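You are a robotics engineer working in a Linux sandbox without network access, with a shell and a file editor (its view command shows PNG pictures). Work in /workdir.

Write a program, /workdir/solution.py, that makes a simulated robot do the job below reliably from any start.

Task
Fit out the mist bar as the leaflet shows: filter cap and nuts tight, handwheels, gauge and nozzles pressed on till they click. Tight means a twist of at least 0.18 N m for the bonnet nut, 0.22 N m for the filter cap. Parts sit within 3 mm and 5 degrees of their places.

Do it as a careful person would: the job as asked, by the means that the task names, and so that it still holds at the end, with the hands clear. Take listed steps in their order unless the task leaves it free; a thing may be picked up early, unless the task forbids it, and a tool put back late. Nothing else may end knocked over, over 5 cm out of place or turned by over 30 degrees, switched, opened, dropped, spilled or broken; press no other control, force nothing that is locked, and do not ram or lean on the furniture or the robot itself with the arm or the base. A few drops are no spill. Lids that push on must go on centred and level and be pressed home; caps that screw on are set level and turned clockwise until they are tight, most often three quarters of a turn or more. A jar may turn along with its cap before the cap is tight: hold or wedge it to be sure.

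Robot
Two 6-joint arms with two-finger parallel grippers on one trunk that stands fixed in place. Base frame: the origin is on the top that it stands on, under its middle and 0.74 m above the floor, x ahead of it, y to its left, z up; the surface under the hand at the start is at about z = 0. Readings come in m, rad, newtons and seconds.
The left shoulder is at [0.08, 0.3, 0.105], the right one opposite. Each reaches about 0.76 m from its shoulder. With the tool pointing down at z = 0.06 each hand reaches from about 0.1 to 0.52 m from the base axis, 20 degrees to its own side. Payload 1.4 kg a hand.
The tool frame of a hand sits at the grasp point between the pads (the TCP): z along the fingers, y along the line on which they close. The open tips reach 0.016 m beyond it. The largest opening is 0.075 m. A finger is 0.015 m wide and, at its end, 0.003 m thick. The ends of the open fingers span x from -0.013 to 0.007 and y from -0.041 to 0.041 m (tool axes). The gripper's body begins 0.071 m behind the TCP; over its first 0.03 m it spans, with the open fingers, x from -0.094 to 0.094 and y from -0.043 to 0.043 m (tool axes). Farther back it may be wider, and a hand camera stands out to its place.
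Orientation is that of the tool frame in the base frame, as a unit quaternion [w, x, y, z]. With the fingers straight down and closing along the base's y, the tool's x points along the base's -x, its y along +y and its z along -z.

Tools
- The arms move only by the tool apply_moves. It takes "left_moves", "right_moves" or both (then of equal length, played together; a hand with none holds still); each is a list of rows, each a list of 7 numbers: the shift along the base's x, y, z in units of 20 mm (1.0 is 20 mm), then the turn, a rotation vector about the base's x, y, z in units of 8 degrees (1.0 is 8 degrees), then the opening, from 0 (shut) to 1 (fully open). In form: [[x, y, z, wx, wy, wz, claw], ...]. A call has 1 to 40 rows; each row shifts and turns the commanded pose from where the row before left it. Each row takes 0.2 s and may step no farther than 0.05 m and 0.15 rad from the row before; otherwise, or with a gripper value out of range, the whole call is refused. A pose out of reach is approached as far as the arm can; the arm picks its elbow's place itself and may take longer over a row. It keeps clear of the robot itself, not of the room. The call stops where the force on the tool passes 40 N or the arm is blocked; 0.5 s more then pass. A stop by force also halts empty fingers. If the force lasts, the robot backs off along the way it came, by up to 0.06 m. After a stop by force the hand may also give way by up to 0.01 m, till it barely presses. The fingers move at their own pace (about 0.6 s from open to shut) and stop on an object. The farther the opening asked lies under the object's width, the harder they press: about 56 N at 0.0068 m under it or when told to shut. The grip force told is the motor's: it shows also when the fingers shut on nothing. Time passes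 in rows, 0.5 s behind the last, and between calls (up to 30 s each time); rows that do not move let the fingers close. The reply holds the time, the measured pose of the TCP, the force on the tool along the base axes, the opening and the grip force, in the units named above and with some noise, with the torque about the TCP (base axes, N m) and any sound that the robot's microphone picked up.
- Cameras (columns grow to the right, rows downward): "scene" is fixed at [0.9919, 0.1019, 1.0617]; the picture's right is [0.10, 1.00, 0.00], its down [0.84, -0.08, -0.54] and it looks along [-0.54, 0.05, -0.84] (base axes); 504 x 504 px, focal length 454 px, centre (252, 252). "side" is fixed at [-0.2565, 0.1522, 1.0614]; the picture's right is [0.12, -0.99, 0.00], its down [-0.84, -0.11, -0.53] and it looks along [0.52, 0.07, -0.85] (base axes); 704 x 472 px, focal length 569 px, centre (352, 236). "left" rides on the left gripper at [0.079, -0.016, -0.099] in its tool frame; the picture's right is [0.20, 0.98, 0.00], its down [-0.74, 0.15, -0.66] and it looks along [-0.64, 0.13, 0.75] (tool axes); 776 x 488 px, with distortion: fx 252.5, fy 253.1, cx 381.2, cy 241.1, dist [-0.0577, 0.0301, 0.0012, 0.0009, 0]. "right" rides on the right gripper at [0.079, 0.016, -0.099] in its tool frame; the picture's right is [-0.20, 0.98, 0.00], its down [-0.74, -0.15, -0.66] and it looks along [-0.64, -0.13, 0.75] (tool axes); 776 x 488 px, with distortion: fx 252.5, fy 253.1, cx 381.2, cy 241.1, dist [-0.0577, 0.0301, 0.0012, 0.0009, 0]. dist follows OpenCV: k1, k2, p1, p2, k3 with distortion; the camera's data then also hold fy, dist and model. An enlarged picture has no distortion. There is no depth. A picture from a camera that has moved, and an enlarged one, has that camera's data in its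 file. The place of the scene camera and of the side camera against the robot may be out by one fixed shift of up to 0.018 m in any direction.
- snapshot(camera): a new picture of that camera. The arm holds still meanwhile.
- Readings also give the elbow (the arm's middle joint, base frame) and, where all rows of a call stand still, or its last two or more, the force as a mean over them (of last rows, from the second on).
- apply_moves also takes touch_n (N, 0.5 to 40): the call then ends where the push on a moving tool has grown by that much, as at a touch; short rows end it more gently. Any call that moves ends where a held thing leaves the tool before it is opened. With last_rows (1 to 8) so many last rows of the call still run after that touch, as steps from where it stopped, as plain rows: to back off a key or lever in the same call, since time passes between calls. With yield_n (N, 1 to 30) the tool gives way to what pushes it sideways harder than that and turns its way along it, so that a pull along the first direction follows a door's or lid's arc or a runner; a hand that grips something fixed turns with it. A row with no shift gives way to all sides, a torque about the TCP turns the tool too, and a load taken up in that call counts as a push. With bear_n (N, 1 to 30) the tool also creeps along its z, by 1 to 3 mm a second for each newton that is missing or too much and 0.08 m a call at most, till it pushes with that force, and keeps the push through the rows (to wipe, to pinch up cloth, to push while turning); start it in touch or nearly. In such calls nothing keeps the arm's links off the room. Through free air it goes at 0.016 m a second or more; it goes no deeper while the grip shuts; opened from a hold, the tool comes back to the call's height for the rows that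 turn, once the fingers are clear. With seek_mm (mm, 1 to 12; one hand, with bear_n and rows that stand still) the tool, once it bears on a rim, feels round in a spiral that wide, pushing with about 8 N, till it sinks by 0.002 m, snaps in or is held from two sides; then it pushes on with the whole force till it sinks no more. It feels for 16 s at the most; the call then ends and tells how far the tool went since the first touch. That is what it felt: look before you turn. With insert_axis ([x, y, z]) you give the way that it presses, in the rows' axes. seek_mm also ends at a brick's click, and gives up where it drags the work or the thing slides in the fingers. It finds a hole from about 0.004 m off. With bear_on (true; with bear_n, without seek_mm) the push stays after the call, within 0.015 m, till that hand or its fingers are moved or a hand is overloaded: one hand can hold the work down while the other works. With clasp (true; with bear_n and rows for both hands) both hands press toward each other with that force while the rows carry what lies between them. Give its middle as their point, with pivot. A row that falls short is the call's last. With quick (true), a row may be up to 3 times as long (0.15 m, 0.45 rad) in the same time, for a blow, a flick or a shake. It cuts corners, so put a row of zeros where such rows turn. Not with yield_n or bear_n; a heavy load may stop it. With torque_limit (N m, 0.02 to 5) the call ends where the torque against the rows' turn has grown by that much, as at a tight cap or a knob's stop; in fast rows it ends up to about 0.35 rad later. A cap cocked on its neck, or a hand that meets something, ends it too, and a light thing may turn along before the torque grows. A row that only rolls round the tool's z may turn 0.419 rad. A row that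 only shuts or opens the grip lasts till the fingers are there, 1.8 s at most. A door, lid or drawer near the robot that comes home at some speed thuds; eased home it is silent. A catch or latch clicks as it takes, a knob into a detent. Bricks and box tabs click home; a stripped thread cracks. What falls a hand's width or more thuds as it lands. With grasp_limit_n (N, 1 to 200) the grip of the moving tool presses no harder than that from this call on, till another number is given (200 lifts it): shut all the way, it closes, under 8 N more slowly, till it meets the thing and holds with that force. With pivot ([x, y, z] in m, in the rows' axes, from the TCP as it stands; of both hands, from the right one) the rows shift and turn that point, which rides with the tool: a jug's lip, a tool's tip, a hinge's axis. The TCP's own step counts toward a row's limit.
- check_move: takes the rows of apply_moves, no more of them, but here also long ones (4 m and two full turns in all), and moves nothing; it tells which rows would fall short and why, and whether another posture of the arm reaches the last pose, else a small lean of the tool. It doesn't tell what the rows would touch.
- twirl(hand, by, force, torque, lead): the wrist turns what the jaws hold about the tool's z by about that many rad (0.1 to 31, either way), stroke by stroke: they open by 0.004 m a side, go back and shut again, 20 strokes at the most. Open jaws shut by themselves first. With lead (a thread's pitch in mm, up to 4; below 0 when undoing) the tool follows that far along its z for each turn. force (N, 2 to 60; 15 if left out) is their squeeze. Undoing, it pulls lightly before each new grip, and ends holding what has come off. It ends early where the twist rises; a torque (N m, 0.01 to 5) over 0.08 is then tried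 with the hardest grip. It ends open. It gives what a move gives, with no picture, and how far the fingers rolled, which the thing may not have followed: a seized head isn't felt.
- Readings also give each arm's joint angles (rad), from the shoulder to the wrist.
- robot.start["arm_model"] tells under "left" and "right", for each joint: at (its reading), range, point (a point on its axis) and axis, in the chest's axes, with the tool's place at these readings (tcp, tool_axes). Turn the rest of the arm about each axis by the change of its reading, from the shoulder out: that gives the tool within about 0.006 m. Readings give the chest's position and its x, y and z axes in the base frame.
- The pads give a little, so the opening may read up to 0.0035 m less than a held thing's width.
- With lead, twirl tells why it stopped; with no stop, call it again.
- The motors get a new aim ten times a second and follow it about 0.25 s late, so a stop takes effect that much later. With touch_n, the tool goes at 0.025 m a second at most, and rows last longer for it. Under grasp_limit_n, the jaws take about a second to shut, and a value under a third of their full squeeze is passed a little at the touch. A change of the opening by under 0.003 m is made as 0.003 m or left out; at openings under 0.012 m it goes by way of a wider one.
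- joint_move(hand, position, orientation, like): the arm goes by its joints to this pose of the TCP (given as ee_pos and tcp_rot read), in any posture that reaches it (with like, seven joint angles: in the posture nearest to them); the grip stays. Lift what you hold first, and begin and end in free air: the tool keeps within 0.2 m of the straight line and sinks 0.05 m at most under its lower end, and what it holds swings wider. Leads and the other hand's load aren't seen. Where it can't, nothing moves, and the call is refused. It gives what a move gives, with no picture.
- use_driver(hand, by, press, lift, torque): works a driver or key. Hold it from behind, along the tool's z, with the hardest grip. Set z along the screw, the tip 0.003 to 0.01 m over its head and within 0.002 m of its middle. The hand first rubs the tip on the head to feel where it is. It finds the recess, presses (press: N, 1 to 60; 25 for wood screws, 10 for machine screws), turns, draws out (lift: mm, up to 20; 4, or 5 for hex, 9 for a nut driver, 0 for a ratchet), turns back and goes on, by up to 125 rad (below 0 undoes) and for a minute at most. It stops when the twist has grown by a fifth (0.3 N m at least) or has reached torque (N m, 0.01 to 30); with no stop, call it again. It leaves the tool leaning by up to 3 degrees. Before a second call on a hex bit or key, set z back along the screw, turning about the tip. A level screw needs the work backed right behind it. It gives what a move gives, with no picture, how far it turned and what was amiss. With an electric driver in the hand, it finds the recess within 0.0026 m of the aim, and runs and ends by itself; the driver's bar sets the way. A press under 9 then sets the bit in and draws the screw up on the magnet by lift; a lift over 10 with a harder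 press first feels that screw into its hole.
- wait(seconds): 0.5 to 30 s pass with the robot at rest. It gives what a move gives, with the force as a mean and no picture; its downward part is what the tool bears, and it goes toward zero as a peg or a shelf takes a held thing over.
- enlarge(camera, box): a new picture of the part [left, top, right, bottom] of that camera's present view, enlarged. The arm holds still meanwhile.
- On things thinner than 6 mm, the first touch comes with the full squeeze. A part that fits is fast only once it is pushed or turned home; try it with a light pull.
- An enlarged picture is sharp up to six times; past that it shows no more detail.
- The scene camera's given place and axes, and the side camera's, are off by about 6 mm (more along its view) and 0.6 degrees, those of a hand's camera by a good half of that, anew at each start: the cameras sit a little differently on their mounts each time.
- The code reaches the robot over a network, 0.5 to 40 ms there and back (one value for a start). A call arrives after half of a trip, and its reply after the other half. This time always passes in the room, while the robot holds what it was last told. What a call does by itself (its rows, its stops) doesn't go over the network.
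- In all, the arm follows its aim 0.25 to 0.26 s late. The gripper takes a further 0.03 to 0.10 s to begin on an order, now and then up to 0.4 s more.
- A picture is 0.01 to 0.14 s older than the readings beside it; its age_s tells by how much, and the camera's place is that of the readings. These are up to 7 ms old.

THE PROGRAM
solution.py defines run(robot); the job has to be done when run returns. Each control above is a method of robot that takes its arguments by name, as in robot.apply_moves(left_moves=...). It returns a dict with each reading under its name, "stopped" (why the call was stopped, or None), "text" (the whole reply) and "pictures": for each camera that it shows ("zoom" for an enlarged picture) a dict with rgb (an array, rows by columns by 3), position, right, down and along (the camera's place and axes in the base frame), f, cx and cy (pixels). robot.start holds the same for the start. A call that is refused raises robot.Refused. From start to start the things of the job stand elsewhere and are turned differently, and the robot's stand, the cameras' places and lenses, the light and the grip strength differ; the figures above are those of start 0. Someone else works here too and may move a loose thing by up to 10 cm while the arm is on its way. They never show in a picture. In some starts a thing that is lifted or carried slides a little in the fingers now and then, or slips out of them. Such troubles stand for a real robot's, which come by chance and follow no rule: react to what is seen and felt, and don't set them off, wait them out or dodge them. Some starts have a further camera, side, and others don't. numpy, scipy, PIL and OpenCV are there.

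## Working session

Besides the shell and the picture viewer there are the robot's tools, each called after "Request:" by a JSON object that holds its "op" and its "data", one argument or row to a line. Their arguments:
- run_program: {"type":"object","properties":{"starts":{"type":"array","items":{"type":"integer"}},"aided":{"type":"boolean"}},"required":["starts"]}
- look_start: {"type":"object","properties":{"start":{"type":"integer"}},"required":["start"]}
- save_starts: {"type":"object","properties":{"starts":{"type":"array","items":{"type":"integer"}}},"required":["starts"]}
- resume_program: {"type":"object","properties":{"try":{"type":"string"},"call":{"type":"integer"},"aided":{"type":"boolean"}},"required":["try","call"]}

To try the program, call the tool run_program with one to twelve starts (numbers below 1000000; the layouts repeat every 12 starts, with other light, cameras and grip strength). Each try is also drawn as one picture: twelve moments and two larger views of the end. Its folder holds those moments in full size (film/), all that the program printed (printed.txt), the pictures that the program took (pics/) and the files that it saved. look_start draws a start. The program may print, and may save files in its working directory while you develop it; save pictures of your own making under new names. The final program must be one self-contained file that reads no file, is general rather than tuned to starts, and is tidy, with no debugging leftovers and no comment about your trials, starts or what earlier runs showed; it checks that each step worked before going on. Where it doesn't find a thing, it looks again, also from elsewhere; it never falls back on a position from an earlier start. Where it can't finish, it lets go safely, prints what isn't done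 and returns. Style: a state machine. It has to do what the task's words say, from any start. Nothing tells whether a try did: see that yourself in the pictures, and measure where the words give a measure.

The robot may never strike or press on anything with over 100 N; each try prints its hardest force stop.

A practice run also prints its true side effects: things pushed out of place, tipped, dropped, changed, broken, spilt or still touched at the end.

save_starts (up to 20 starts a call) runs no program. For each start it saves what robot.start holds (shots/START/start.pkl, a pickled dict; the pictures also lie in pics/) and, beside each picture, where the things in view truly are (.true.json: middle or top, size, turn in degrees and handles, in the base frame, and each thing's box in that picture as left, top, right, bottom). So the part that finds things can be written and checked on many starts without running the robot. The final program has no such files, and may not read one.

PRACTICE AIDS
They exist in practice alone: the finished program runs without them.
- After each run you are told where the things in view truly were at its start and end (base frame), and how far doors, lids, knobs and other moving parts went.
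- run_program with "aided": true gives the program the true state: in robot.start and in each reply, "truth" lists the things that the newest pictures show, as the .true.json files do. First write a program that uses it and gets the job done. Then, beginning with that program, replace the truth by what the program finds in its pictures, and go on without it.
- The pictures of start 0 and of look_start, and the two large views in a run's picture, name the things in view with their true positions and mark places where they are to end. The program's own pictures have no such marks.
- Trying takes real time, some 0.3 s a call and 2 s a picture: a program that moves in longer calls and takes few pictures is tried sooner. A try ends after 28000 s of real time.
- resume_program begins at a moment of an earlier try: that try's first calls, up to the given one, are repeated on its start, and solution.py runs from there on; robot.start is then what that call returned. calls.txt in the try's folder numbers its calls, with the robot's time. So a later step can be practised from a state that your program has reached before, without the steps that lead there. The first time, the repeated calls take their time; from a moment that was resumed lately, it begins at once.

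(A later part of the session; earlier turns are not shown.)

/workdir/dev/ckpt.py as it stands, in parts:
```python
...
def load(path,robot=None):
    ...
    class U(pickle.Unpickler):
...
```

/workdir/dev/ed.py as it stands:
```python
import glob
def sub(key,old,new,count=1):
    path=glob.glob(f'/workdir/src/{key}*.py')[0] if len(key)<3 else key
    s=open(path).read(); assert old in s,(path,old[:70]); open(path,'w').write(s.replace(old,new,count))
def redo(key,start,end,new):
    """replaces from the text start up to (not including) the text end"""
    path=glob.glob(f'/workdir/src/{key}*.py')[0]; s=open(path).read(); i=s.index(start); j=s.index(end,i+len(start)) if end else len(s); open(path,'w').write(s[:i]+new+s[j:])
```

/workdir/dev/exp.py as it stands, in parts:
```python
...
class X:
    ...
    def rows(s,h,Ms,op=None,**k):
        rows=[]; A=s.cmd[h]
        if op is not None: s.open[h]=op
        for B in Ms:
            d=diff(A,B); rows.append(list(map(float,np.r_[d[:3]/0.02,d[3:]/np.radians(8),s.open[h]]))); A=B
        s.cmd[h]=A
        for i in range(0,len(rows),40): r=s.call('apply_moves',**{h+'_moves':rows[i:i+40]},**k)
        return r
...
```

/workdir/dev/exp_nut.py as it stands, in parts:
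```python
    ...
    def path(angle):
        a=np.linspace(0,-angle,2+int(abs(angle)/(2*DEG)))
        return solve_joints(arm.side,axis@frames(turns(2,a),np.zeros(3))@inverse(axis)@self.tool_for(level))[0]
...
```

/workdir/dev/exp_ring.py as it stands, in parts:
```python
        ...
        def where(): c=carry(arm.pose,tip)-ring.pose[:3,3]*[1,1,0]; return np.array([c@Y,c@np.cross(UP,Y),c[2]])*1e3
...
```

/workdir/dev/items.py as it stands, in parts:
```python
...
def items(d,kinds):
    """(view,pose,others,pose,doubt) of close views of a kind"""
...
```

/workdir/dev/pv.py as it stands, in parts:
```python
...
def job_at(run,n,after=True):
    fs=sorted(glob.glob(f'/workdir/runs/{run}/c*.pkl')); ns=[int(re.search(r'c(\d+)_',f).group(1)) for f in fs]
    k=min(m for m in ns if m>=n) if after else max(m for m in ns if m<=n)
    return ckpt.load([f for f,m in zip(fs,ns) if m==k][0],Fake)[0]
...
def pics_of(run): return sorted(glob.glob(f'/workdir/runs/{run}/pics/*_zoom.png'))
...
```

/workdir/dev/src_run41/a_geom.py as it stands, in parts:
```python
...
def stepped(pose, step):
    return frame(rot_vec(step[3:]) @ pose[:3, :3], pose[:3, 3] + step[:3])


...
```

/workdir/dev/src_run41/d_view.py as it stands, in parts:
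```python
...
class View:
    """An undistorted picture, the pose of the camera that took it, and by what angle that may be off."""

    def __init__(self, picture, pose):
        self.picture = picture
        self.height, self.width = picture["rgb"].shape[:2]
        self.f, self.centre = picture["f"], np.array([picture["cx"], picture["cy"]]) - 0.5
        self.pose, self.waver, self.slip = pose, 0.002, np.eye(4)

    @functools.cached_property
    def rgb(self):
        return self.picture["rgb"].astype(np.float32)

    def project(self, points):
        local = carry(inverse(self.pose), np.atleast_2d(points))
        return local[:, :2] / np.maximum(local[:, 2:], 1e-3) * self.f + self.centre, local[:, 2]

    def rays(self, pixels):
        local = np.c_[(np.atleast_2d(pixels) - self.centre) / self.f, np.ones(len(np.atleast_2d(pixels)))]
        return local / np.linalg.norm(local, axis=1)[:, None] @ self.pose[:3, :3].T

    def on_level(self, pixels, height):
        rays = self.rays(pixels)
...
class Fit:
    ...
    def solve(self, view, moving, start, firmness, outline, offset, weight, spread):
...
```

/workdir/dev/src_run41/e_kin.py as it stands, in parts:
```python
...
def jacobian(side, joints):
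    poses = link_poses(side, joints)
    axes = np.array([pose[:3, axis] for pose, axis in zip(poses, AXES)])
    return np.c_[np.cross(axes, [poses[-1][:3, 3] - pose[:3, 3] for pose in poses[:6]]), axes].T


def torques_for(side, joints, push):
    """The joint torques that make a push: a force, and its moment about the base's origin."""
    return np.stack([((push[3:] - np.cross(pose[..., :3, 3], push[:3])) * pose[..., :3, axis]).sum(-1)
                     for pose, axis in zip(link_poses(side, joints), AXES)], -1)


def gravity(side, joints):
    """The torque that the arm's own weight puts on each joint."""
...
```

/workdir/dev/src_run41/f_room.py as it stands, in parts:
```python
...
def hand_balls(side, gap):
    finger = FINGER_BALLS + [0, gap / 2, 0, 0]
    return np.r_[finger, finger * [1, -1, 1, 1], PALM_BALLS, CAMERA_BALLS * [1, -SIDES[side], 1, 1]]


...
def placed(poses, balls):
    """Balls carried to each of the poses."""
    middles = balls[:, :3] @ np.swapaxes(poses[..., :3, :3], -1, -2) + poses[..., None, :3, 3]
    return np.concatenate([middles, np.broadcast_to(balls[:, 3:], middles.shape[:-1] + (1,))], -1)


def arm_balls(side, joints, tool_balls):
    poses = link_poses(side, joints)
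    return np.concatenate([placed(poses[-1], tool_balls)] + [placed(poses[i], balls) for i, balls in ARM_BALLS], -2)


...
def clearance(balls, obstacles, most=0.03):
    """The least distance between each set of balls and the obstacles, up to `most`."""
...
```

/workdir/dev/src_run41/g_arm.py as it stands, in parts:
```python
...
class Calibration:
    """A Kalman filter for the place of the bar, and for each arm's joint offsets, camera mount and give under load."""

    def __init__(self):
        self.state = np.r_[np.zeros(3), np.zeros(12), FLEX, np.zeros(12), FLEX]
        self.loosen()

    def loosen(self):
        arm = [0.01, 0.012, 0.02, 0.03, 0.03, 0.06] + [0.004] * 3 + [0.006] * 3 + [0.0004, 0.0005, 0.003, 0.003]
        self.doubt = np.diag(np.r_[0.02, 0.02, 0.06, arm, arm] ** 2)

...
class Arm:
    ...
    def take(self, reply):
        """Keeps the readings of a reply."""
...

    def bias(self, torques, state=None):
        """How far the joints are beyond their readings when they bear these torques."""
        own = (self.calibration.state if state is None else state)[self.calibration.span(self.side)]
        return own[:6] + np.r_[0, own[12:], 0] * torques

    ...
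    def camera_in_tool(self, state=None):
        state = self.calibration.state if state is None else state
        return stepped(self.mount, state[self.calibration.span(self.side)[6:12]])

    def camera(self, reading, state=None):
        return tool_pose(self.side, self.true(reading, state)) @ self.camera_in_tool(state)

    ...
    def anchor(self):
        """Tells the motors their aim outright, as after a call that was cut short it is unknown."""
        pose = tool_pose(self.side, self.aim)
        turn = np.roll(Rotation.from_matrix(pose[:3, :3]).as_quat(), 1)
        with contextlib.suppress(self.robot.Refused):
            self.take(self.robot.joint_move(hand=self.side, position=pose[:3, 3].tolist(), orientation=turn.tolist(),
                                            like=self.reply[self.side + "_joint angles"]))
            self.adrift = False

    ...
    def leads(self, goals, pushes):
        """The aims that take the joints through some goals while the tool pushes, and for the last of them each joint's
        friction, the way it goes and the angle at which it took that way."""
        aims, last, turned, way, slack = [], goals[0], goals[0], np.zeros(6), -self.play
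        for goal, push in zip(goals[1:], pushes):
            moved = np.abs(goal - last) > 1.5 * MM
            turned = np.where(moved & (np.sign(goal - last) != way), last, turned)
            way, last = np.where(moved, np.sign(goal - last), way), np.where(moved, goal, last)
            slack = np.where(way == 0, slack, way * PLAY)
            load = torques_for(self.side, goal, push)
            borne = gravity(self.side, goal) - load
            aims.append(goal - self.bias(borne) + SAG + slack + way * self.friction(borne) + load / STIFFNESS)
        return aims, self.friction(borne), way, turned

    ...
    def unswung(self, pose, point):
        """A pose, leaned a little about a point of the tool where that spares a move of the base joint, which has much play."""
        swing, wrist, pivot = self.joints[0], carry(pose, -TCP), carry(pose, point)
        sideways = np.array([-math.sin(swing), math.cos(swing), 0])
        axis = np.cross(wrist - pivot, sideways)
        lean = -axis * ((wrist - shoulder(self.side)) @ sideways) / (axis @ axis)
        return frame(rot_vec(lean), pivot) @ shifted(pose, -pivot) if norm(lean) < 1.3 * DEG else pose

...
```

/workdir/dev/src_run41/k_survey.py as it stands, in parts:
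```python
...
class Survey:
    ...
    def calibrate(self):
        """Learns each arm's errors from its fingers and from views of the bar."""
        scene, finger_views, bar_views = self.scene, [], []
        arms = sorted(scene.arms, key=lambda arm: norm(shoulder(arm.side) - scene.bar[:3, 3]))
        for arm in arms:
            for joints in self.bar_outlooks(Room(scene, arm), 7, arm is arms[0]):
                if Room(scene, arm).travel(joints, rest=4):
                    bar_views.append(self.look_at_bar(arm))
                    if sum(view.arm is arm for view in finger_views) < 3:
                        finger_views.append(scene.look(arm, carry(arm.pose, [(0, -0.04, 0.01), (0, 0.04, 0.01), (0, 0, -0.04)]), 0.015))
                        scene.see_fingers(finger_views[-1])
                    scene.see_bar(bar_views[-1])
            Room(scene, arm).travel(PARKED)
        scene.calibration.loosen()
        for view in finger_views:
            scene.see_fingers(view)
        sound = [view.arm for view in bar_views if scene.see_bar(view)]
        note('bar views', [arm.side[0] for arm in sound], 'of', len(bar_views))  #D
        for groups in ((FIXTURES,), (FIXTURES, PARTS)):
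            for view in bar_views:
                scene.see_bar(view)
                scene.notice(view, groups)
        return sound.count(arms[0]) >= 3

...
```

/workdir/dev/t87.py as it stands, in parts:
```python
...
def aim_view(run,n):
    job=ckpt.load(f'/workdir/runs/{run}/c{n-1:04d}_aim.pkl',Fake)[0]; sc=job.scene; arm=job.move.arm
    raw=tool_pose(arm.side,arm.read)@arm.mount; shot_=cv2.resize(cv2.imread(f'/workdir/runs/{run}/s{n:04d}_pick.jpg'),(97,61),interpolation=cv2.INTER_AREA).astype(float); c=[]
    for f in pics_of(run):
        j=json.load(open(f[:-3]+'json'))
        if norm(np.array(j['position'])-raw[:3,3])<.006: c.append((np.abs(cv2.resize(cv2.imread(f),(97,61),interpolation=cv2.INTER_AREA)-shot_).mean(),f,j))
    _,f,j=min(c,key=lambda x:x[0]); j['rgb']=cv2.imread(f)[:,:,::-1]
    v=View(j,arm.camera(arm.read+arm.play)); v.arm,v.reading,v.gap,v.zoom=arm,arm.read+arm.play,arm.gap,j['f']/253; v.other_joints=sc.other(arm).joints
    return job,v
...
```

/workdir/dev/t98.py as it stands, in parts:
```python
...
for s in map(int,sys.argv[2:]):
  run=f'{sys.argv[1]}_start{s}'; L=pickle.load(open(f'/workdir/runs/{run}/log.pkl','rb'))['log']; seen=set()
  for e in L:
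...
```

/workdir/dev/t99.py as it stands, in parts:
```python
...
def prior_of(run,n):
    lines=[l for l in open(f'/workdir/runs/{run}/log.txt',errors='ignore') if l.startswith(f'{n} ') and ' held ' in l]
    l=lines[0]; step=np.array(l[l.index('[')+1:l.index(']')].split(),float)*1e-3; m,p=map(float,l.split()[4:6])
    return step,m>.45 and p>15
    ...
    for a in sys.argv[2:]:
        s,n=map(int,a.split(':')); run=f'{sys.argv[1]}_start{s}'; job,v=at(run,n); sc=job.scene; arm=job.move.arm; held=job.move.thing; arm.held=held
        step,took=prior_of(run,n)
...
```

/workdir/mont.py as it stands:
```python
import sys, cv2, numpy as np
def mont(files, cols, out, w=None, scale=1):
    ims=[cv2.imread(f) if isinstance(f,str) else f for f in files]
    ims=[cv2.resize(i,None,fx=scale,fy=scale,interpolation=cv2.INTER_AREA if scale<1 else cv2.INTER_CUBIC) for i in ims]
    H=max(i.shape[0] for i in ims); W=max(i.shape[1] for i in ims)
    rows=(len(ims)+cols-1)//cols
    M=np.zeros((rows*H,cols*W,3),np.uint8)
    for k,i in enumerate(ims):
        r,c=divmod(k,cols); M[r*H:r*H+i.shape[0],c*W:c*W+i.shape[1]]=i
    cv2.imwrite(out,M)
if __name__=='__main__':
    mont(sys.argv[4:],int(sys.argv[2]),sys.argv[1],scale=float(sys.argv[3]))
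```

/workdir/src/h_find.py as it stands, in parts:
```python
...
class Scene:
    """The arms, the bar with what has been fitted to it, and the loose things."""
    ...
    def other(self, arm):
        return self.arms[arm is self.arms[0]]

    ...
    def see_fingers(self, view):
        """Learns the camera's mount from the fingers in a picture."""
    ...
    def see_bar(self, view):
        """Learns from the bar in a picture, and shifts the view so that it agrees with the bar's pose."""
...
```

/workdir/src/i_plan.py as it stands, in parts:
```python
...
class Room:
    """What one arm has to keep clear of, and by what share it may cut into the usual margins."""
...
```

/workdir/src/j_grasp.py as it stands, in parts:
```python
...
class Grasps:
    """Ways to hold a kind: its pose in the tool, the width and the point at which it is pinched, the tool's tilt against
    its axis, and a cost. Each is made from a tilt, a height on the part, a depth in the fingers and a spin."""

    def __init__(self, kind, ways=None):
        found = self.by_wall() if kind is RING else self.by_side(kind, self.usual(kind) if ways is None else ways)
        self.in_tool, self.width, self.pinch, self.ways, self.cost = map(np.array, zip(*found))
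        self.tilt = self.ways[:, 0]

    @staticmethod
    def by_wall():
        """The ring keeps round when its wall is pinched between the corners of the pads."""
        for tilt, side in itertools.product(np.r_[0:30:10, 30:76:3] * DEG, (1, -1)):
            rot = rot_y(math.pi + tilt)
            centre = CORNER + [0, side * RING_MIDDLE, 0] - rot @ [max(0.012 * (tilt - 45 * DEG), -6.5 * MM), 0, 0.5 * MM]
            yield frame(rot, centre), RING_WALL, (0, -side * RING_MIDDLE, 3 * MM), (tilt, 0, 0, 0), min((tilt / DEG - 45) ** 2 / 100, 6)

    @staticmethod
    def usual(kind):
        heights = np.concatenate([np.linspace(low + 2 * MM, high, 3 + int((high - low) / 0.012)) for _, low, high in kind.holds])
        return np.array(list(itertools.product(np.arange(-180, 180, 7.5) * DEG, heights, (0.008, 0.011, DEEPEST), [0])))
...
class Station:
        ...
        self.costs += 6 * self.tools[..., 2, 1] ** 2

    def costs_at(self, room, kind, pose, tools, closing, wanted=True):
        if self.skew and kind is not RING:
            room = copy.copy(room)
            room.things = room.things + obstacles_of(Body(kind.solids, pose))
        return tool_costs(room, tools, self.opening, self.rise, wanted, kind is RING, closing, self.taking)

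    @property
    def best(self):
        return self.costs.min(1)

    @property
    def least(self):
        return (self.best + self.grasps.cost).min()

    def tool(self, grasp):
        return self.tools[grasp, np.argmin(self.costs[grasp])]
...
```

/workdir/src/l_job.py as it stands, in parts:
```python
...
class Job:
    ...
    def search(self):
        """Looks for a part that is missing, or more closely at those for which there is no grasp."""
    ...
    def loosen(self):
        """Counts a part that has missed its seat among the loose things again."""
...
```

```bash
cd /workdir && rm -rf dev/src_ctx14 && cp -r src dev/src_ctx14 && grep -n "\.play\|PLAY\|\.reading\|span(" src/*.py | cut -c1-170; cat dev/ckpt.py; cat dev/lib.py; ls runs/041_start29/pics | sed -n '9,16p'; head -30 runs/041_start29/calls.txt | cut -c1-120
```

```text
src/g_arm.py:11:PLAY, SAG = np.array([3.5, 1, 0.4, 1, 1, 1.6]) * MM, np.array([0, -2, -2, -2, 0, 0]) * MM
src/g_arm.py:26:    def span(side):
src/g_arm.py:60:        self.read, self.play = None, np.zeros(6)
src/g_arm.py:75:            self.play = np.clip(self.play - (read - self.read), -PLAY, PLAY)
src/g_arm.py:82:        own = (self.calibration.state if state is None else state)[self.calibration.span(self.side)]
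src/g_arm.py:90:        return self.read + self.play + self.bias(gravity(self.side, self.read) - torques_for(self.side, self.read, self.push))
src/g_arm.py:98:        return stepped(self.mount, state[self.calibration.span(self.side)[6:12]])
src/g_arm.py:168:        aims, last, turned, way, slack = [], goals[0], goals[0], np.zeros(6), -self.play
src/g_arm.py:173:            slack = np.where(way == 0, slack, way * PLAY)
src/g_arm.py:276:        reading = self.read + self.play
src/g_arm.py:293:        view.arm, view.reading, view.gap, view.zoom = self, reading, self.gap, width / (high - low)[0]
src/h_find.py:69:        for side, joints in ((arm.side, arm.true(view.reading)), (other.side, view.other_joints)):
src/h_find.py:113:            return view.pose @ inverse(view.arm.camera(view.reading, state)) @ self.calibration.bar(state)
src/h_find.py:118:        view.pose = view.arm.camera(view.reading)
src/h_find.py:122:        view.pose = view.arm.camera(view.reading) if fit is None else self.bar @ inverse(fit.pose) @ view.pose
src/h_find.py:123:        view.slip = view.arm.camera(view.reading) @ inverse(view.pose)
src/h_find.py:206:            view.slip = view.arm.camera(view.reading) @ inverse(view.pose)
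"""Pickles job state, keeping the identity of module constants."""
import pickle,lib,numpy as np
def table():
    t={}
    for k in lib.FIXTURES+lib.PARTS: t['k'+k.name]=k; t['s'+k.name]=k.solids
    for i,st in enumerate(lib.STEPS):
        for j,s in enumerate(st): t[f'seat{i}{j}']=s
    return t
def station(d):
    o=lib.Station.__new__(lib.Station); o.__dict__.update(d); o.grasps.__dict__.setdefault('ways',np.zeros((1,4))); o.tools=o.pose@o.grasps.tools(o.skew); return o
def save(obj,path):
    ids={id(v):k for k,v in table().items()}
    class P(pickle.Pickler):
        def persistent_id(s,o):
            if id(o) in ids: return ids[id(o)]
            if type(o).__name__=='Spy' or getattr(o,'__name__','')=='Fake': return 'robot'
            if isinstance(o,lib.View) or (callable(o) and type(o).__name__=='function' and '<locals>' in o.__qualname__): return 'none'
            if isinstance(o,np.ndarray) and o.dtype==np.uint8 and o.ndim==3: return 'img%d,%d'%o.shape[:2]
            if isinstance(o,lib.Grasps) and len(o.in_tool)>1:
                for k in lib.PARTS:
                    if lib.grasps_of(k) is o: return 'g'+k.name
        def reducer_override(s,o):
            if isinstance(o,lib.Station): return station,({k:v for k,v in o.__dict__.items() if k not in('tools','arm')},),{'arm':o.arm}
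            return NotImplemented
    P(open(path,'wb')).dump(obj)
def load(path,robot=None):
    t=table()
    class U(pickle.Unpickler):
        def persistent_load(s,k):
            if k=='robot': return robot
            if k=='none': return None
            if k.startswith('img'): return np.zeros((*map(int,k[3:].split(',')),3),np.uint8)
            if k[0]=='g': return lib.grasps_of(t['k'+k[1:]])
            return t[k]
    return U(open(path,'rb')).load()
import glob,sys,pickle,os
os.environ['OMP_NUM_THREADS']=os.environ['OPENBLAS_NUM_THREADS']='1'
sys.path[:0]=['/workdir/dev','/workdir']
class DBG: log=None; spy=None; shots=[]; n=0
def note(*a):
    if DBG.log:
        f=lambda x: np.array2string(np.round(x,1),separator=' ',max_line_width=200).replace('  ',' ').replace('  ',' ').replace('[ ','[') if isinstance(x,np.ndarray) else f'{x:.3g}' if isinstance(x,float) else str(x)
        DBG.log.write(f'{DBG.spy.n} t{DBG.spy.t:.0f} '+' '.join(map(f,a))+'\n'); DBG.log.flush()
def shot(view,tag,bodies=(),others=()):
    if DBG.log:
        im=view.picture['rgb'][:,:,::-1].copy()
        for b in bodies:
            for p in Outline(view,b,list(others),7.0).pixels: cv2.circle(im,tuple(int(v) for v in p*8),9,(255,0,255),-1,cv2.LINE_AA,3)
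        cv2.putText(im,f'{DBG.spy.n} {tag}',(5,22),0,.8,(0,0,255),2); cv2.imwrite(f's{DBG.spy.n:04d}_{tag}.jpg',im)
for _f in sorted(glob.glob('/workdir/src/*.py')): exec(compile(open(_f).read(),_f,'exec'))
cv2.setNumThreads(1)
np.set_printoptions(precision=4,suppress=True,linewidth=170)
def truth_of(job):
    """true place of the listed thing of the moved kind that is nearest to the seat: in the bar frame against the seat's xy"""
    T=DBG.spy and getattr(DBG.spy,'truth',None); m=job.move
    if not T or not m.seat: return ''
    if isinstance(T,dict): T=T.get('things',[])
    key=m.thing.kind.name.split()[-1]; c=[t for t in T if key in t['name'] and 'centre' in t]
    if not c: return ''
    at=(job.scene.bar@m.seat.pose)[:3,3]; g=lambda t: np.array(t['centre'])
    t=min(c,key=lambda t:norm(g(t)[:2]-at[:2]))
    if norm(g(t)[:2]-at[:2])>.03: return ''
    return 'TRUE %s z%s yaw %s tilt %s'%(np.round(((g(t)-at)@job.scene.bar[:3,:3])[:2]*1e3),np.round(np.array(t.get('foot_top_z',[0]))*1e3),t.get('yaw'),t.get('tilt'))
004_zoom.json
004_zoom.png
005_zoom.json
005_zoom.png
008_zoom.json
008_zoom.png
009_zoom.json
009_zoom.png
1 3.8 s apply_moves
2 7.5 s apply_moves
3 7.5 s enlarge
4 7.5 s enlarge
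5 13.5 s apply_moves
6 13.5 s enlarge
7 13.5 s enlarge
8 18.1 s apply_moves
9 18.1 s enlarge
10 18.2 s enlarge
11 26.0 s apply_moves
12 26.1 s enlarge
13 26.1 s enlarge
14 30.6 s apply_moves
15 30.6 s enlarge
16 34.9 s apply_moves
17 34.9 s enlarge
18 39.0 s apply_moves
19 39.0 s enlarge
20 43.8 s apply_moves
21 43.8 s enlarge
22 48.8 s apply_moves
23 57.6 s apply_moves
24 57.6 s enlarge
25 57.6 s enlarge
26 64.2 s apply_moves
27 64.2 s enlarge
28 64.2 s enlarge
29 68.1 s apply_moves
30 68.1 s enlarge
```

```bash
cd /workdir && diff -rq src dev/src_ctx14; python - <<'EOF'
import sys; sys.path.insert(0,'dev')
from ed import *
sub('g','''PLAY, SAG = np.array([3.5, 1, 0.4, 1, 1, 1.6]) * MM''','''PLAY, SAG = np.array([3.0, 1, 0.4, 1, 1, 1.6]) * MM''')
sub('g','''for each arm's joint offsets, camera mount and give under load."""''','''for each arm's joint offsets, camera mount, give under load and play at the base."""''')
sub('g','''np.r_[np.zeros(3), np.zeros(12), FLEX, np.zeros(12), FLEX]''','''np.r_[np.zeros(3), np.zeros(12), FLEX, PLAY[0], np.zeros(12), FLEX, PLAY[0]]''')
sub('g','''[0.0004, 0.0005, 0.003, 0.003]
''','''[0.0004, 0.0005, 0.003, 0.003, 0.0015]
''')
sub('g','''    @staticmethod
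    def span(side):
        return np.arange(16) + (3 if side == "left" else 19)
''','''    def of(self, side, state=None):
        return (self.state if state is None else state)[3:].reshape(2, -1)[int(side == "right")]
''')
sub('g','''self.read, self.play = None, np.zeros(6)''','''self.read, self.lag = None, np.zeros(6)''')
sub('g','''            self.play = np.clip(self.play - (read - self.read), -PLAY, PLAY)''','''            self.lag = np.clip(self.lag - (read - self.read) / np.maximum(self.play(), 0.4 * MM), -1, 1)''')
redo('g','''    def bias(self''','''    @property
    def pose''','''    def play(self, state=None):
        """How far each joint stays behind its reading once it moves; `lag` is the share of that which is taken up."""
        return np.r_[self.calibration.of(self.side, state)[16], PLAY[1:]]

    def bias(self, torques, state=None):
        """How far the joints are beyond their readings when they bear these torques."""
        own = self.calibration.of(self.side, state)
        return own[:6] + np.r_[0, own[12:16], 0] * torques

    def true(self, reading, state=None):
        read, lag = reading
        return read + lag * self.play(state) + self.bias(gravity(self.side, read), state)

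    @property
    def joints(self):
        return self.read + self.lag * self.play() + self.bias(gravity(self.side, self.read) - torques_for(self.side, self.read, self.push))

''')
sub('g','''        state = self.calibration.state if state is None else state
        return stepped(self.mount, state[self.calibration.span(self.side)[6:12]])''','''        return stepped(self.mount, self.calibration.of(self.side, state)[6:12])''')
sub('g','''np.zeros(6), -self.play
''','''np.zeros(6), -self.lag
''')
sub('g','''slack = np.where(way == 0, slack, way * PLAY)''','''slack = np.where(way == 0, slack, way)''')
sub('g','''+ SAG + slack + way''','''+ SAG + slack * self.play() + way''')
sub('g','''        reading = self.read + self.play
''','''        reading = (self.read, self.lag)
''')
# old checkpoints
s=open('dev/ckpt.py').read()
s=s.replace('''    return U(open(path,'rb')).load()''','''    o=U(open(path,'rb')).load()
    job=o[0] if isinstance(o,tuple) else None
    if job is not None and hasattr(job,'scene'): upgrade(job.scene)
    return o
def upgrade(sc):
    c=sc.calibration
    if len(c.state)==35:
        c.state=np.insert(c.state,[19,35],.0035); D=np.insert(np.insert(c.doubt,[19,35],0,0),[19,35],0,1); D[19,19]=D[36,36]=.0015**2; c.doubt=D
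    for a in sc.arms:
        if 'play' in a.__dict__: a.lag=a.__dict__.pop('play')/(np.array([3.5,1,.4,1,1,1.6])*1e-3)''')
open('dev/ckpt.py','w').write(s)
import glob
for f in ('dev/pv.py','dev/t87.py'):
    s=open(f).read().replace('arm.read+arm.play','(arm.read,arm.lag)'); open(f,'w').write(s)
EOF
cat dev/t23.py | head -50; cat dev/t24.py | head -60
```

```text
"""Direct pick->seat feasibility on the saved scenes."""
import os; os.environ['OMP_NUM_THREADS']=os.environ['OPENBLAS_NUM_THREADS']='1'
from rep import *
import ckpt
def scene_of(s):
    sc=ckpt.load(f'/workdir/dev/scene{s}.pkl',Fake); sc.floor=0; sc.astray=set()
    for a in sc.arms: a.read=PARKED.copy(); a.failures=[]; a.push=np.zeros(6)
    for t in sc.loose: t.solids=t.kind.solids; t.absences=0; t.blur=min(t.blur,.003); t.pose=frame(None,t.middle-t.kind.middle) if t.kind is RING else frame(None,t.middle*[1,1,0]) if t.kind in (NUT,WHEEL,CAP) else t.pose
    for k in FIXTURES+PARTS:
        for t in sorted(sc.all_of(k),key=lambda t:-t.sightings)[k.count:]: sc.loose.remove(t)
    return sc
if __name__=='__main__':
  t0=time.time(); print({k.name:len(grasps_of(k).cost) for k in PARTS},round(time.time()-t0,1))
  for s in map(int,sys.argv[1:]):
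    sc=scene_of(s); t0=time.time(); line=[]
    for step in STEPS:
        for seat in step:
            opts=[]
            for arm in sc.arms:
                S=seat_station(Room(sc,arm),seat)
                for t in sc.all_of(seat.kind):
                    if np.isfinite(S.best).any():
                        P=Station(Room(sc,arm,[t]),t.kind,t.pose,.012,wanted=np.isfinite(S.best)); c=P.best+S.best+P.grasps.cost; g=np.argmin(c); opts.append((c[g],arm.side[0],P.grasps.tilt[g]/DEG,t,P.best[g],S.best[g]))
            if not opts: line.append(seat.kind.name[-6:]+' none'); continue
            c,a,tilt,t,pc,scost=min(opts,key=lambda o:o[0]); line.append(f'{seat.kind.name[-5:]} {a} {tilt:.0f} {pc:.0f}+{scost:.0f}' if np.isfinite(c) else f'{seat.kind.name[-5:]} X{np.round(t.middle[:2],2)}')
            sc.loose.remove(t); sc.fitted.append(Thing(seat.kind,seat.pose))
    print(s,round(time.time()-t0),' | '.join(line))
from t23 import *
for s in map(int,sys.argv[1:]):
    sc=scene_of(s); t0=time.time(); line=[]; ch=np.random.default_rng(0)
    for t in [t for t in sc.loose if t.kind in PARTS]:
        m=plan_rescue(sc,t,ch)
        if m: line.append(f'RESCUE {t.kind.name[-5:]} {m.cost:.0f}'); t.pose=m.put.pose
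    for step in STEPS:
        for seat in step:
            txt=seat.kind.name[-5:]
            for k in range(3):
                m=plan_move(sc,seat,ch)
                if m is None: txt+=' X'; break
                if m.seat is None or m.cost>6: txt+=f' {m.arm.side[0]}{m.pick.grasps.tilt[m.grasp]/DEG:.0f}'+(f'~{m.pick.skew/DEG:.0f}' if m.pick.skew else '')+f':{m.cost:.0f}'+('' if m.seat else 'S' if m.put.pose[2,2]>.9 else 'L')
                if m.seat: sc.loose.remove(m.thing); break
                m.thing.pose=m.put.pose
            sc.fitted.append(Thing(seat.kind,seat.pose))
            if len(txt)>5: line.append(txt)
    print(s,round(time.time()-t0),' | '.join(line))
```

```bash
cd /workdir && cat > dev/t100.py <<'EOF'
"""t100.py RUN starts: replays the calibration; prints the base play learnt"""
from pv import *
import lib
def picture(run,n):
    j=json.load(open(f'/workdir/runs/{run}/pics/{n+1:03d}_zoom.json')); j['rgb']=cv2.imread(f'/workdir/runs/{run}/pics/{n+1:03d}_zoom.png')[:,:,::-1].copy(); return j
def replay(run,upto=900):
    D=pickle.load(open(f'/workdir/runs/{run}/log.pkl','rb')); text=open(f'/workdir/runs/{run}/log.txt',errors='ignore').read().splitlines()
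    class R: start=D['start']
    sc=Scene(R); end=next(int(l.split()[0]) for l in text if 'bar views' in l); later={int(l.split()[0]) for l in text if re.search(r' bar 0\.| seen \[',l)}
    sc.calibration.state[:3]=job_at(run,end).scene.calibration.state[:3]
    fing,bars,prev,out=[],[],None,[]
    for e in D['log']:
        n,name=e['n'],e['name']
        if n>upto: break
        if name in('apply_moves','joint_move'):
            sc.arms[int(e['args'].get('hand')=='right' or 'right_moves' in e['args'])].take(e['r'])
        if name=='enlarge' and n>4 and (n<=end or n in later):
            arm=sc.arms[int(e['args']['camera']=='right')]; reading=(arm.read,arm.lag)
            v=View(picture(run,n),arm.camera(reading)); v.arm,v.reading,v.gap,v.zoom=arm,reading,arm.gap,v.f/253; v.other_joints=sc.other(arm).joints
            if n<=end:
                if prev==(n-1,arm): fing.append(v); sc.see_fingers(v)
                else: bars.append(v)
                if D['log'][n]['name']!='enlarge' or n==end: sc.see_bar(bars[-1])
                prev=(n,arm)
            else:
                j=job_at(run,n-1,after=False).scene; sc.loose,sc.fitted=j.loose,j.fitted; arm.held=j.arms[int(arm.side=='right')].held
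                sc.see_bar(v)
        if n==end:
            sc.calibration.loosen()
            for v in fing: sc.see_fingers(v)
            for v in bars*2: sc.see_bar(v)
        if n in(end,300,600,upto):
            c=sc.calibration; out.append(' '.join(f'{c.state[i]*1e3:.1f}±{c.doubt[i,i]**.5*1e3:.1f}' for i in(19,36)))
    print(run,' | '.join(out),flush=True)
if __name__=='__main__':
    for s in sys.argv[2:]: replay(f'{sys.argv[1]}_start{s}')
EOF
cd dev && (timeout 550 python t100.py 041 29 24 25 26 27 28 > /tmp/a.txt 2>&1 & timeout 550 python t100.py 041 30 31 32 33 34 35 > /tmp/b.txt 2>&1; wait); cat /tmp/a.txt /tmp/b.txt
```

```text
Traceback (most recent call last):
  File "/workdir/dev/t100.py", line 36, in <module>
    for s in sys.argv[2:]: replay(f'{sys.argv[1]}_start{s}')
                           ~~~~~~^^^^^^^^^^^^^^^^^^^^^^^^^^^
  File "/workdir/dev/t100.py", line 19, in replay
    v=View(picture(run,n),arm.camera(reading)); v.arm,v.reading,v.gap,v.zoom=arm,reading,arm.gap,v.f/253; v.other_joints=sc.other(arm).joints
           ~~~~~~~^^^^^^^
  File "/workdir/dev/t100.py", line 5, in picture
    j=json.load(open(f'/workdir/runs/{run}/pics/{n+1:03d}_zoom.json')); j['rgb']=cv2.imread(f'/workdir/runs/{run}/pics/{n+1:03d}_zoom.png')[:,:,::-1].copy(); return j
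                ~~~~^^^^^^^^^^^^^^^^^^^^^^^^^^^^^^^^^^^^^^^^^^^^^^^^^
FileNotFoundError: [Errno 2] No such file or directory: '/workdir/runs/041_start29/pics/007_zoom.json'
Traceback (most recent call last):
  File "/workdir/dev/t100.py", line 36, in <module>
    for s in sys.argv[2:]: replay(f'{sys.argv[1]}_start{s}')
                           ~~~~~~^^^^^^^^^^^^^^^^^^^^^^^^^^^
  File "/workdir/dev/t100.py", line 19, in replay
    v=View(picture(run,n),arm.camera(reading)); v.arm,v.reading,v.gap,v.zoom=arm,reading,arm.gap,v.f/253; v.other_joints=sc.other(arm).joints
           ~~~~~~~^^^^^^^
  File "/workdir/dev/t100.py", line 5, in picture
    j=json.load(open(f'/workdir/runs/{run}/pics/{n+1:03d}_zoom.json')); j['rgb']=cv2.imread(f'/workdir/runs/{run}/pics/{n+1:03d}_zoom.png')[:,:,::-1].copy(); return j
                ~~~~^^^^^^^^^^^^^^^^^^^^^^^^^^^^^^^^^^^^^^^^^^^^^^^^^
FileNotFoundError: [Errno 2] No such file or directory: '/workdir/runs/041_start30/pics/010_zoom.json'
```

```bash
cd /workdir && grep -c enlarge runs/041_start29/calls.txt; ls runs/041_start29/pics/*zoom.png | wc -l; python - <<'EOF'
import sys; sys.path.insert(0,'dev')
from ed import *
sub('dev/t100.py','''def picture(run,n):
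    j=json.load(open(f'/workdir/runs/{run}/pics/{n+1:03d}_zoom.json')); j['rgb']=cv2.imread(f'/workdir/runs/{run}/pics/{n+1:03d}_zoom.png')[:,:,::-1].copy(); return j''','''@functools.cache
def files_of(run):
    D=pickle.load(open(f'/workdir/runs/{run}/log.pkl','rb'))
    return dict(zip([e['n'] for e in D['log'] if e['name']=='enlarge'],sorted(pics_of(run),key=lambda f:int(f.split('/')[-1].split('_')[0]))))
def picture(run,n):
    f=files_of(run)[n]; j=json.load(open(f[:-3]+'json')); j['rgb']=cv2.imread(f)[:,:,::-1].copy(); return j''')
EOF
cd dev && (timeout 550 python t100.py 041 29 24 25 26 27 28 > /tmp/a.txt 2>&1 & timeout 550 python t100.py 041 30 31 32 33 34 35 > /tmp/b.txt 2>&1; wait); cat /tmp/a.txt /tmp/b.txt
```

```text
227
227
041_start29 0.5±0.6 0.4±0.6 | 0.7±0.5 0.5±0.6 | 0.7±0.5 0.5±0.4 | 0.7±0.5 0.6±0.4
041_start24 0.7±0.6 2.4±0.6 | 0.6±0.5 2.5±0.6 | 0.9±0.4 2.5±0.6 | 0.8±0.3 2.5±0.6
041_start25 1.9±0.7 0.5±0.6 | 1.3±0.5 0.4±0.6 | 1.1±0.5 0.4±0.6 | 1.0±0.4 0.4±0.6
041_start26 -1.5±0.6 -1.1±0.6 | -0.7±0.5 -1.3±0.6 | -0.3±0.4 -1.5±0.6 | -0.4±0.4 -1.5±0.6
041_start27 2.1±0.6 0.8±0.6 | 2.2±0.6 0.6±0.5 | 2.3±0.6 0.9±0.5 | 2.3±0.6 0.9±0.4
041_start28 -0.4±0.6 0.4±0.6 | -0.2±0.5 0.5±0.6 | -0.1±0.5 0.3±0.5 | -0.1±0.5 0.1±0.4
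041_start30 0.5±0.7 0.8±0.7 | 0.6±0.7 0.7±0.7 | 0.6±0.7 0.6±0.6 | 0.6±0.7 0.7±0.5
041_start31 0.0±0.6 1.5±0.6 | 0.3±0.5 1.5±0.6 | 0.2±0.4 1.5±0.6 | 0.4±0.4 1.4±0.6
041_start32 1.7±0.6 1.4±0.7 | 1.7±0.6 1.4±0.5 | 2.0±0.6 1.1±0.5 | 2.0±0.6 1.1±0.4
041_start33 1.1±0.6 1.7±0.6 | 1.2±0.4 1.6±0.6 | 1.3±0.4 1.6±0.6 | 1.2±0.3 1.6±0.6
041_start34 -0.1±0.6 0.9±0.6 | 0.6±0.5 0.7±0.6 | 0.6±0.5 1.1±0.4 | 0.6±0.5 1.2±0.4
041_start35 0.0±0.6 1.4±0.6 | -0.1±0.6 1.4±0.5 | -0.1±0.6 1.0±0.5 | -0.0±0.6 0.7±0.4
```

```bash
cd /workdir && cat > dev/t101.py <<'EOF'
"""base play from consecutive seat views (slow moves)"""
from pv import *
OLD=np.array([3.5,1,.4,1,1,1.6])*1e-3
for s in sys.argv[2:]:
    run=f'{sys.argv[1]}_start{s}'; D=pickle.load(open(f'/workdir/runs/{run}/log.pkl','rb')); text=open(f'/workdir/runs/{run}/log.txt',errors='ignore').read().splitlines()
    class R: start=D['start']
    sc=Scene(R); bar=job_at(run,600).scene.bar; sc.calibration.state[[19,36]]=.0035
    seat={int(l.split()[0]):np.array(l[l.index('[')+1:l.index(']')].split(),float) for l in text if re.search(r' seat (0\.[6-9]|1 )',l)}
    fresh={int(l.split()[0]) for l in text if ' bar ' in l and 'slip' in l}; last=None; rows={'left':[],'right':[]}
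    for e in D['log']:
        n,name=e['n'],e['name']
        if name in('apply_moves','joint_move'): sc.arms[int(e['args'].get('hand')=='right' or 'right_moves' in e['args'])].take(e['r'])
        if n in fresh: last=None
        if name=='enlarge' and n in seat:
            arm=sc.arms[int(e['args']['camera']=='right')]; side=jacobian(arm.side,arm.read)[:3,0]
            if last and n-last[0]<4: rows[arm.side].append((arm.lag[0]-last[1],(arm.read[0]-last[2])*1e3,(bar[:3,:3]@seat[n])@side/(side@side)))
            last=(n,arm.lag[0],arm.read[0])
    out=[]
    for side,r in rows.items():
        r=np.array(r).reshape(-1,3); big=r[np.abs(r[:,0])>.8]
        out.append(f'{side} n{len(big)} '+(' '.join(f'{3.5-x:.1f}' for x in (big[:,2]/big[:,0])[:12]) if len(big) else '')+(f' still {np.std(r[np.abs(r[:,0])<.2,2]):.1f}' if len(r)>3 else ''))
    print(s,' | '.join(out))
EOF
cd dev && python t101.py 041 24 25 26 27 28 29 30 31 32 33 34 35
```

```text
24 left n0  still 0.8 | right n0 
25 left n0  still 0.0 | right n2 0.4 1.5 still 0.2
26 left n4 1.0 2.3 1.2 -0.7 still 0.9 | right n0 
27 left n0  | right n0  still 0.9
28 left n0  still 0.1 | right n1 0.5 still 2.0
29 left n0  | right n0  still 1.1
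30 left n0  still 0.3 | right n0  still 1.3
31 left n0  still 1.0 | right n0 
32 left n0  | right n0  still 0.9
33 left n0  still 0.5 | right n0 
34 left n0  | right n0  still 1.0
35 left n0  | right n3 0.3 3.8 3.4 still 0.8
```

```bash
cd /workdir && python - <<'EOF'
import sys; sys.path.insert(0,'dev')
from ed import *
sub('g','np.array([3.0, 1, 0.4, 1, 1, 1.6])','np.array([1.5, 1, 0.4, 1, 1, 1.6])')
sub('g','0.003, 0.003, 0.0015]','0.003, 0.003, 0.0011]')
sub('g','a move of the base joint, which has much play."""','a move of the base joint, which moves coarsely."""')
EOF
cat src/f_room.py src/e_kin.py; cat > dev/t102.py <<'EOF'
from pv import *
for a in sys.argv[2:]:
    s,n=a.split(':'); job=job_at(f'{sys.argv[1]}_start{s}',int(n)); m=job.move; arm=m.arm; sc=job.scene; room=Room(sc,arm,[m.thing])
    for name,tool in (('plan',job.tool),('is',arm.pose)):
        q,ins=arm.solve(tool); hand=hand_balls(arm.side,m.pick.opening); b=placed(tool,hand); h=b[:,2]-b[:,3]; o=np.argsort(h)[:3]
        print(a,name,'q',q.round(2),'inside %.3f'%ins,'lowest',[(hand[i]*1e3).round().tolist()+[round(h[i]*1e3,1)] for i in o],'things %.1f'%(1e3*clearance(arm_balls(arm.side,q,hand),room.things)))
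    print('  way',m.pick.grasps.ways[m.grasp]*[1/DEG,1e3,1e3,1/DEG],'cost',m.pick.grasps.cost[m.grasp],m.pick.best[m.grasp],m.put.best[m.grasp],'open',m.pick.opening)
EOF
cd dev && python t102.py 041 29:503 29:522
```

```text
# ---------------------------------------------------------------- clearance

def balls_along(start, end, radius, last=None):
    """Balls (middle and radius, from mm) that fill a rod or a cone."""
    last = radius if last is None else last
    count = 1 + math.ceil(norm(np.subtract(end, start)) / max(0.55 * (radius + last), 3.5))
    return np.linspace([*start, radius], [*end, last], count) * MM


FINGER_BALLS = np.concatenate([
    balls_along((6.5, 1.5, 14.5), (6.5, 2.5, -5), 1.6, 2.6), balls_along((0, 1.5, 14.5), (-3, 2.5, -5), 1.6, 2.6),
    balls_along((-6.5, 1.5, 14.5), (-23, 2.5, -5), 1.6, 2.6), balls_along((5, 4, -10), (4, 6, -25), 4, 6),
    balls_along((-25, 4, -10), (-36, 6, -25), 4, 6), balls_along((-10, 4, -10), (-16, 6, -25), 4, 6),
    balls_along((2, 9, -35), (0, 15, -54), 9, 14), balls_along((-44, 8, -36), (-88, 8, -60), 8, 7),
    balls_along((-25, 15, -52), (-60, 15, -56), 14, 12), balls_along((6, 27, -60), (-88, 22, -61), 6)])
PALM_BALLS = np.concatenate([
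    *(balls_along((x, -34, -80), (x, 34, -80), 14) for x in (-6, -32, -58, -81)),
    balls_along((-44, 0, -105), (-44, 0, -150), 31), balls_along((-80, 0, -100), (-80, 0, -106), 17)])
CAMERA_BALLS = np.concatenate([balls_along((-5, 4, -119), (72, 15, -112), 7), [[0.086, 0.017, -0.108, 0.016]]])
ARM_BALLS = ((1, balls_along((0, 0, 60), (0, 0, 264), 42)), (2, balls_along((-55, 0, 30), (-60, 0, 245), 36)),
             (3, balls_along((0, 0, 0), (0, 0, 74), 40)))


def hand_balls(side, gap):
    finger = FINGER_BALLS + [0, gap / 2, 0, 0]
    return np.r_[finger, finger * [1, -1, 1, 1], PALM_BALLS, CAMERA_BALLS * [1, -SIDES[side], 1, 1]]


def part_balls(kind):
    """Balls that roughly fill a part."""
    balls = []
    for radius, low, high in kind.solids[0].drums:
        size = np.clip((high - low) / 2, 3 * MM, radius)
        turn = np.arange(10) * math.pi / 5 if radius - size > 1.5 * MM else np.zeros(1)
        for z in np.linspace(min(low + size, (low + high) / 2), max(high - size, (low + high) / 2), math.ceil((high - low) / size / 1.5)):
            out = (radius - size) * (len(turn) > 1)
            balls += [(out * math.cos(a), out * math.sin(a), z, radius - out) for a in turn]
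    return np.array(balls)


def placed(poses, balls):
    """Balls carried to each of the poses."""
    middles = balls[:, :3] @ np.swapaxes(poses[..., :3, :3], -1, -2) + poses[..., None, :3, 3]
    return np.concatenate([middles, np.broadcast_to(balls[:, 3:], middles.shape[:-1] + (1,))], -1)


def arm_balls(side, joints, tool_balls):
    poses = link_poses(side, joints)
    return np.concatenate([placed(poses[-1], tool_balls)] + [placed(poses[i], balls) for i, balls in ARM_BALLS], -2)


class Obstacle:
    """A box (three half sizes) or a drum about its z (radius and half height), with a margin for doubt."""

    def __init__(self, pose, half, margin=0.0):
        self.pose, self.half, self.margin = pose, np.array(half, float), margin
        self.extent = np.abs(pose[:3, :3]) @ self.half[[0, -2, -1]] + margin

    def distance(self, points):
        local = (points - self.pose[:3, 3]) @ self.pose[:3, :3]
        if len(self.half) == 2:
            local = np.c_[np.hypot(local[:, 0], local[:, 1]), local[:, 2]]
        over = np.abs(local) - self.half
        return np.linalg.norm(np.maximum(over, 0), axis=1) + np.minimum(over.max(1), 0) - self.margin


def obstacles_of(body, margin=0.0):
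    found = []
    for solid in body.solids:
        pose = body.pose @ solid.pose
        if isinstance(solid, Hull):
            found.append(Obstacle(pose @ frame(None, solid.middle), np.ptp(solid.corners, axis=0) / 2, margin))
        else:
            found += [Obstacle(pose @ frame(None, (0, 0, (low + high) / 2)), (radius, (high - low) / 2), margin)
                      for radius, low, high in solid.drums]
    return found


def clearance(balls, obstacles, most=0.03):
    """The least distance between each set of balls and the obstacles, up to `most`."""
    flat = balls.reshape(-1, 4)
    least = np.full(len(flat), most)
    low, high = (flat[:, :3] - flat[:, 3:] - most).T.copy(), (flat[:, :3] + flat[:, 3:] + most).T.copy()
    lowest, highest = low.min(1), high.max(1)
    for obstacle in obstacles:
        a, b = obstacle.pose[:3, 3] - obstacle.extent, obstacle.pose[:3, 3] + obstacle.extent
        if (b < lowest).any() or (a > highest).any():
            continue
        near = np.flatnonzero((low[0] < b[0]) & (high[0] > a[0]) & (low[1] < b[1]) & (high[1] > a[1]) & (low[2] < b[2]))
        if len(near):
            least[near] = np.minimum(least[near], obstacle.distance(flat[near, :3]) - flat[near, 3])
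    return least.reshape(balls.shape[:-1]).min(-1)


def height_over_table(balls):
    return (balls[..., 2] - balls[..., 3]).min(-1)


# ---------------------------------------------------------------- the arm's build

SIDES = {"left": 1.0, "right": -1.0}
LINKS = np.array([[0.06, 0.3, 0.105], [0.02, 0, 0], [0, 0, 0.264], [-0.06, 0, 0.245], [0, 0, 0.0741], [0, 0, 0]])
AXES = (2, 1, 1, 1, 0, 2)
TCP = np.array([0.044, 0, 0.1661])
MASSES = (None, (1.47, (0, 0, 0.13)), (0.98, (-0.05, 0, 0.12)), (0.47, (0, 0, 0.05)), (0.4, (0, 0, 0)), (0.8, (0.009, 0, 0.066)))
LOWEST = np.array([-2.55, -1.5, 0.42, -1.49, -1.49, -2.0])
HIGHEST = np.array([2.55, 2.0, 3.0, 1.49, 1.49, 2.0])


def turns(axis, angles):
    """Rotations about one of the three axes, for an array of angles."""
    angles = np.asarray(angles, float)
    rot = np.zeros(angles.shape + (3, 3))
    i, j = (axis + 1) % 3, (axis + 2) % 3
    rot[..., axis, axis] = 1
    rot[..., i, i] = rot[..., j, j] = np.cos(angles)
    rot[..., j, i] = np.sin(angles)
    rot[..., i, j] = -rot[..., j, i]
    return rot


def frames(rots, ats):
    poses = np.zeros(np.broadcast_shapes(np.shape(rots)[:-2], np.shape(ats)[:-1]) + (4, 4))
    poses[..., :3, :3], poses[..., :3, 3], poses[..., 3, 3] = rots, ats, 1
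    return poses


def shoulder(side):
    return LINKS[0] * [1, SIDES[side], 1]


def link_poses(side, joints):
    """The poses of the six links and of the tool, for one set of joint angles or many."""
    poses = [frames(turns(2, joints[..., 0]), shoulder(side))]
    for i in range(1, 6):
        poses.append(poses[-1] @ frames(turns(AXES[i], joints[..., i]), LINKS[i]))
    return poses + [poses[-1] @ frame(None, TCP)]


def tool_pose(side, joints):
    return link_poses(side, joints)[-1]


def jacobian(side, joints):
    poses = link_poses(side, joints)
    axes = np.array([pose[:3, axis] for pose, axis in zip(poses, AXES)])
    return np.c_[np.cross(axes, [poses[-1][:3, 3] - pose[:3, 3] for pose in poses[:6]]), axes].T


def torques_for(side, joints, push):
    """The joint torques that make a push: a force, and its moment about the base's origin."""
    return np.stack([((push[3:] - np.cross(pose[..., :3, 3], push[:3])) * pose[..., :3, axis]).sum(-1)
                     for pose, axis in zip(link_poses(side, joints), AXES)], -1)


def gravity(side, joints):
    """The torque that the arm's own weight puts on each joint."""
    poses, torques, weight, moment = link_poses(side, joints), np.zeros(6), 0.0, np.zeros(3)
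    for i in range(5, 0, -1):
        weight, moment = weight + 9.81 * MASSES[i][0], moment + 9.81 * MASSES[i][0] * carry(poses[i], MASSES[i][1])
        torques[i] = np.cross(UP, moment - weight * poses[i][:3, 3]) @ poses[i][:3, AXES[i]]
    return torques


def solve_joints(side, poses):
    """The joint angles for tool poses, and how far beyond the stretched arm those lie."""
    rot = poses[..., :3, :3]
    wrist = poses[..., :3, 3] - rot @ TCP - shoulder(side)
    swing = np.arctan2(wrist[..., 1], wrist[..., 0])
    rest = turns(2, -swing) @ rot
    pitch = np.arctan2(rest[..., 0, 2], rest[..., 2, 2]) % (2 * math.pi)
    out = np.hypot(wrist[..., 0], wrist[..., 1]) - LINKS[1, 0] - LINKS[4, 2] * np.sin(pitch)
    up = wrist[..., 2] - LINKS[4, 2] * np.cos(pitch)
    upper, fore = LINKS[2, 2], norm(LINKS[3])
    cosine = (out * out + up * up - upper ** 2 - fore ** 2) / (2 * upper * fore)
    bend = np.arccos(np.clip(cosine, -1, 1))
    lift = np.arctan2(out, up) - np.arctan2(fore * np.sin(bend), upper + fore * np.cos(bend))
    elbow = bend + math.atan2(-LINKS[3, 0], LINKS[3, 2])
    joints = np.stack([swing, lift, elbow, pitch - lift - elbow, np.arcsin(np.clip(-rest[..., 1, 2], -1, 1)),
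                       np.arctan2(rest[..., 1, 0], rest[..., 1, 1])], -1)
    return joints, np.maximum(np.abs(cosine) - 1, 0)
29:503 plan q [-0.07  1.43  0.47 -0.18 -0.29  0.73] inside 0.056 lowest [[86.0, 17.0, -108.0, 16.0, np.float64(6.5)], [6.0, -59.0, -60.0, 6.0, np.float64(13.6)], [0.0, -47.0, -54.0, 14.0, np.float64(17.3)]] things -0.3
29:503 is q [-0.07  1.4   0.53 -0.24 -0.29  0.73] inside 0.120 lowest [[86.0, 17.0, -108.0, 16.0, np.float64(6.5)], [6.0, -59.0, -60.0, 6.0, np.float64(15.5)], [0.0, -47.0, -54.0, 14.0, np.float64(19.4)]] things -0.3
  way [78.9697 55.576  12.3559 -4.7594] cost 3.5058915130208845 19.652421265706266 0.04922596588100652 open 0.06350085322911064
29:522 plan q [-0.07  1.45  0.44 -0.19 -0.32  0.75] inside 0.031 lowest [[86.0, 17.0, -108.0, 16.0, np.float64(6.8)], [6.0, -59.0, -60.0, 6.0, np.float64(12.9)], [0.0, -47.0, -54.0, 14.0, np.float64(16.8)]] things -1.5
29:522 is q [-0.07  1.42  0.48 -0.21 -0.32  0.76] inside 0.071 lowest [[86.0, 17.0, -108.0, 16.0, np.float64(12.0)], [6.0, -59.0, -60.0, 6.0, np.float64(18.7)], [0.0, -47.0, -54.0, 14.0, np.float64(22.7)]] things 0.7
  way [80.1874 56.1536 12.4819  7.6067] cost 3.7152253925037817 23.04477565270072 0.17537182468805831 open 0.06413612254995038
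```

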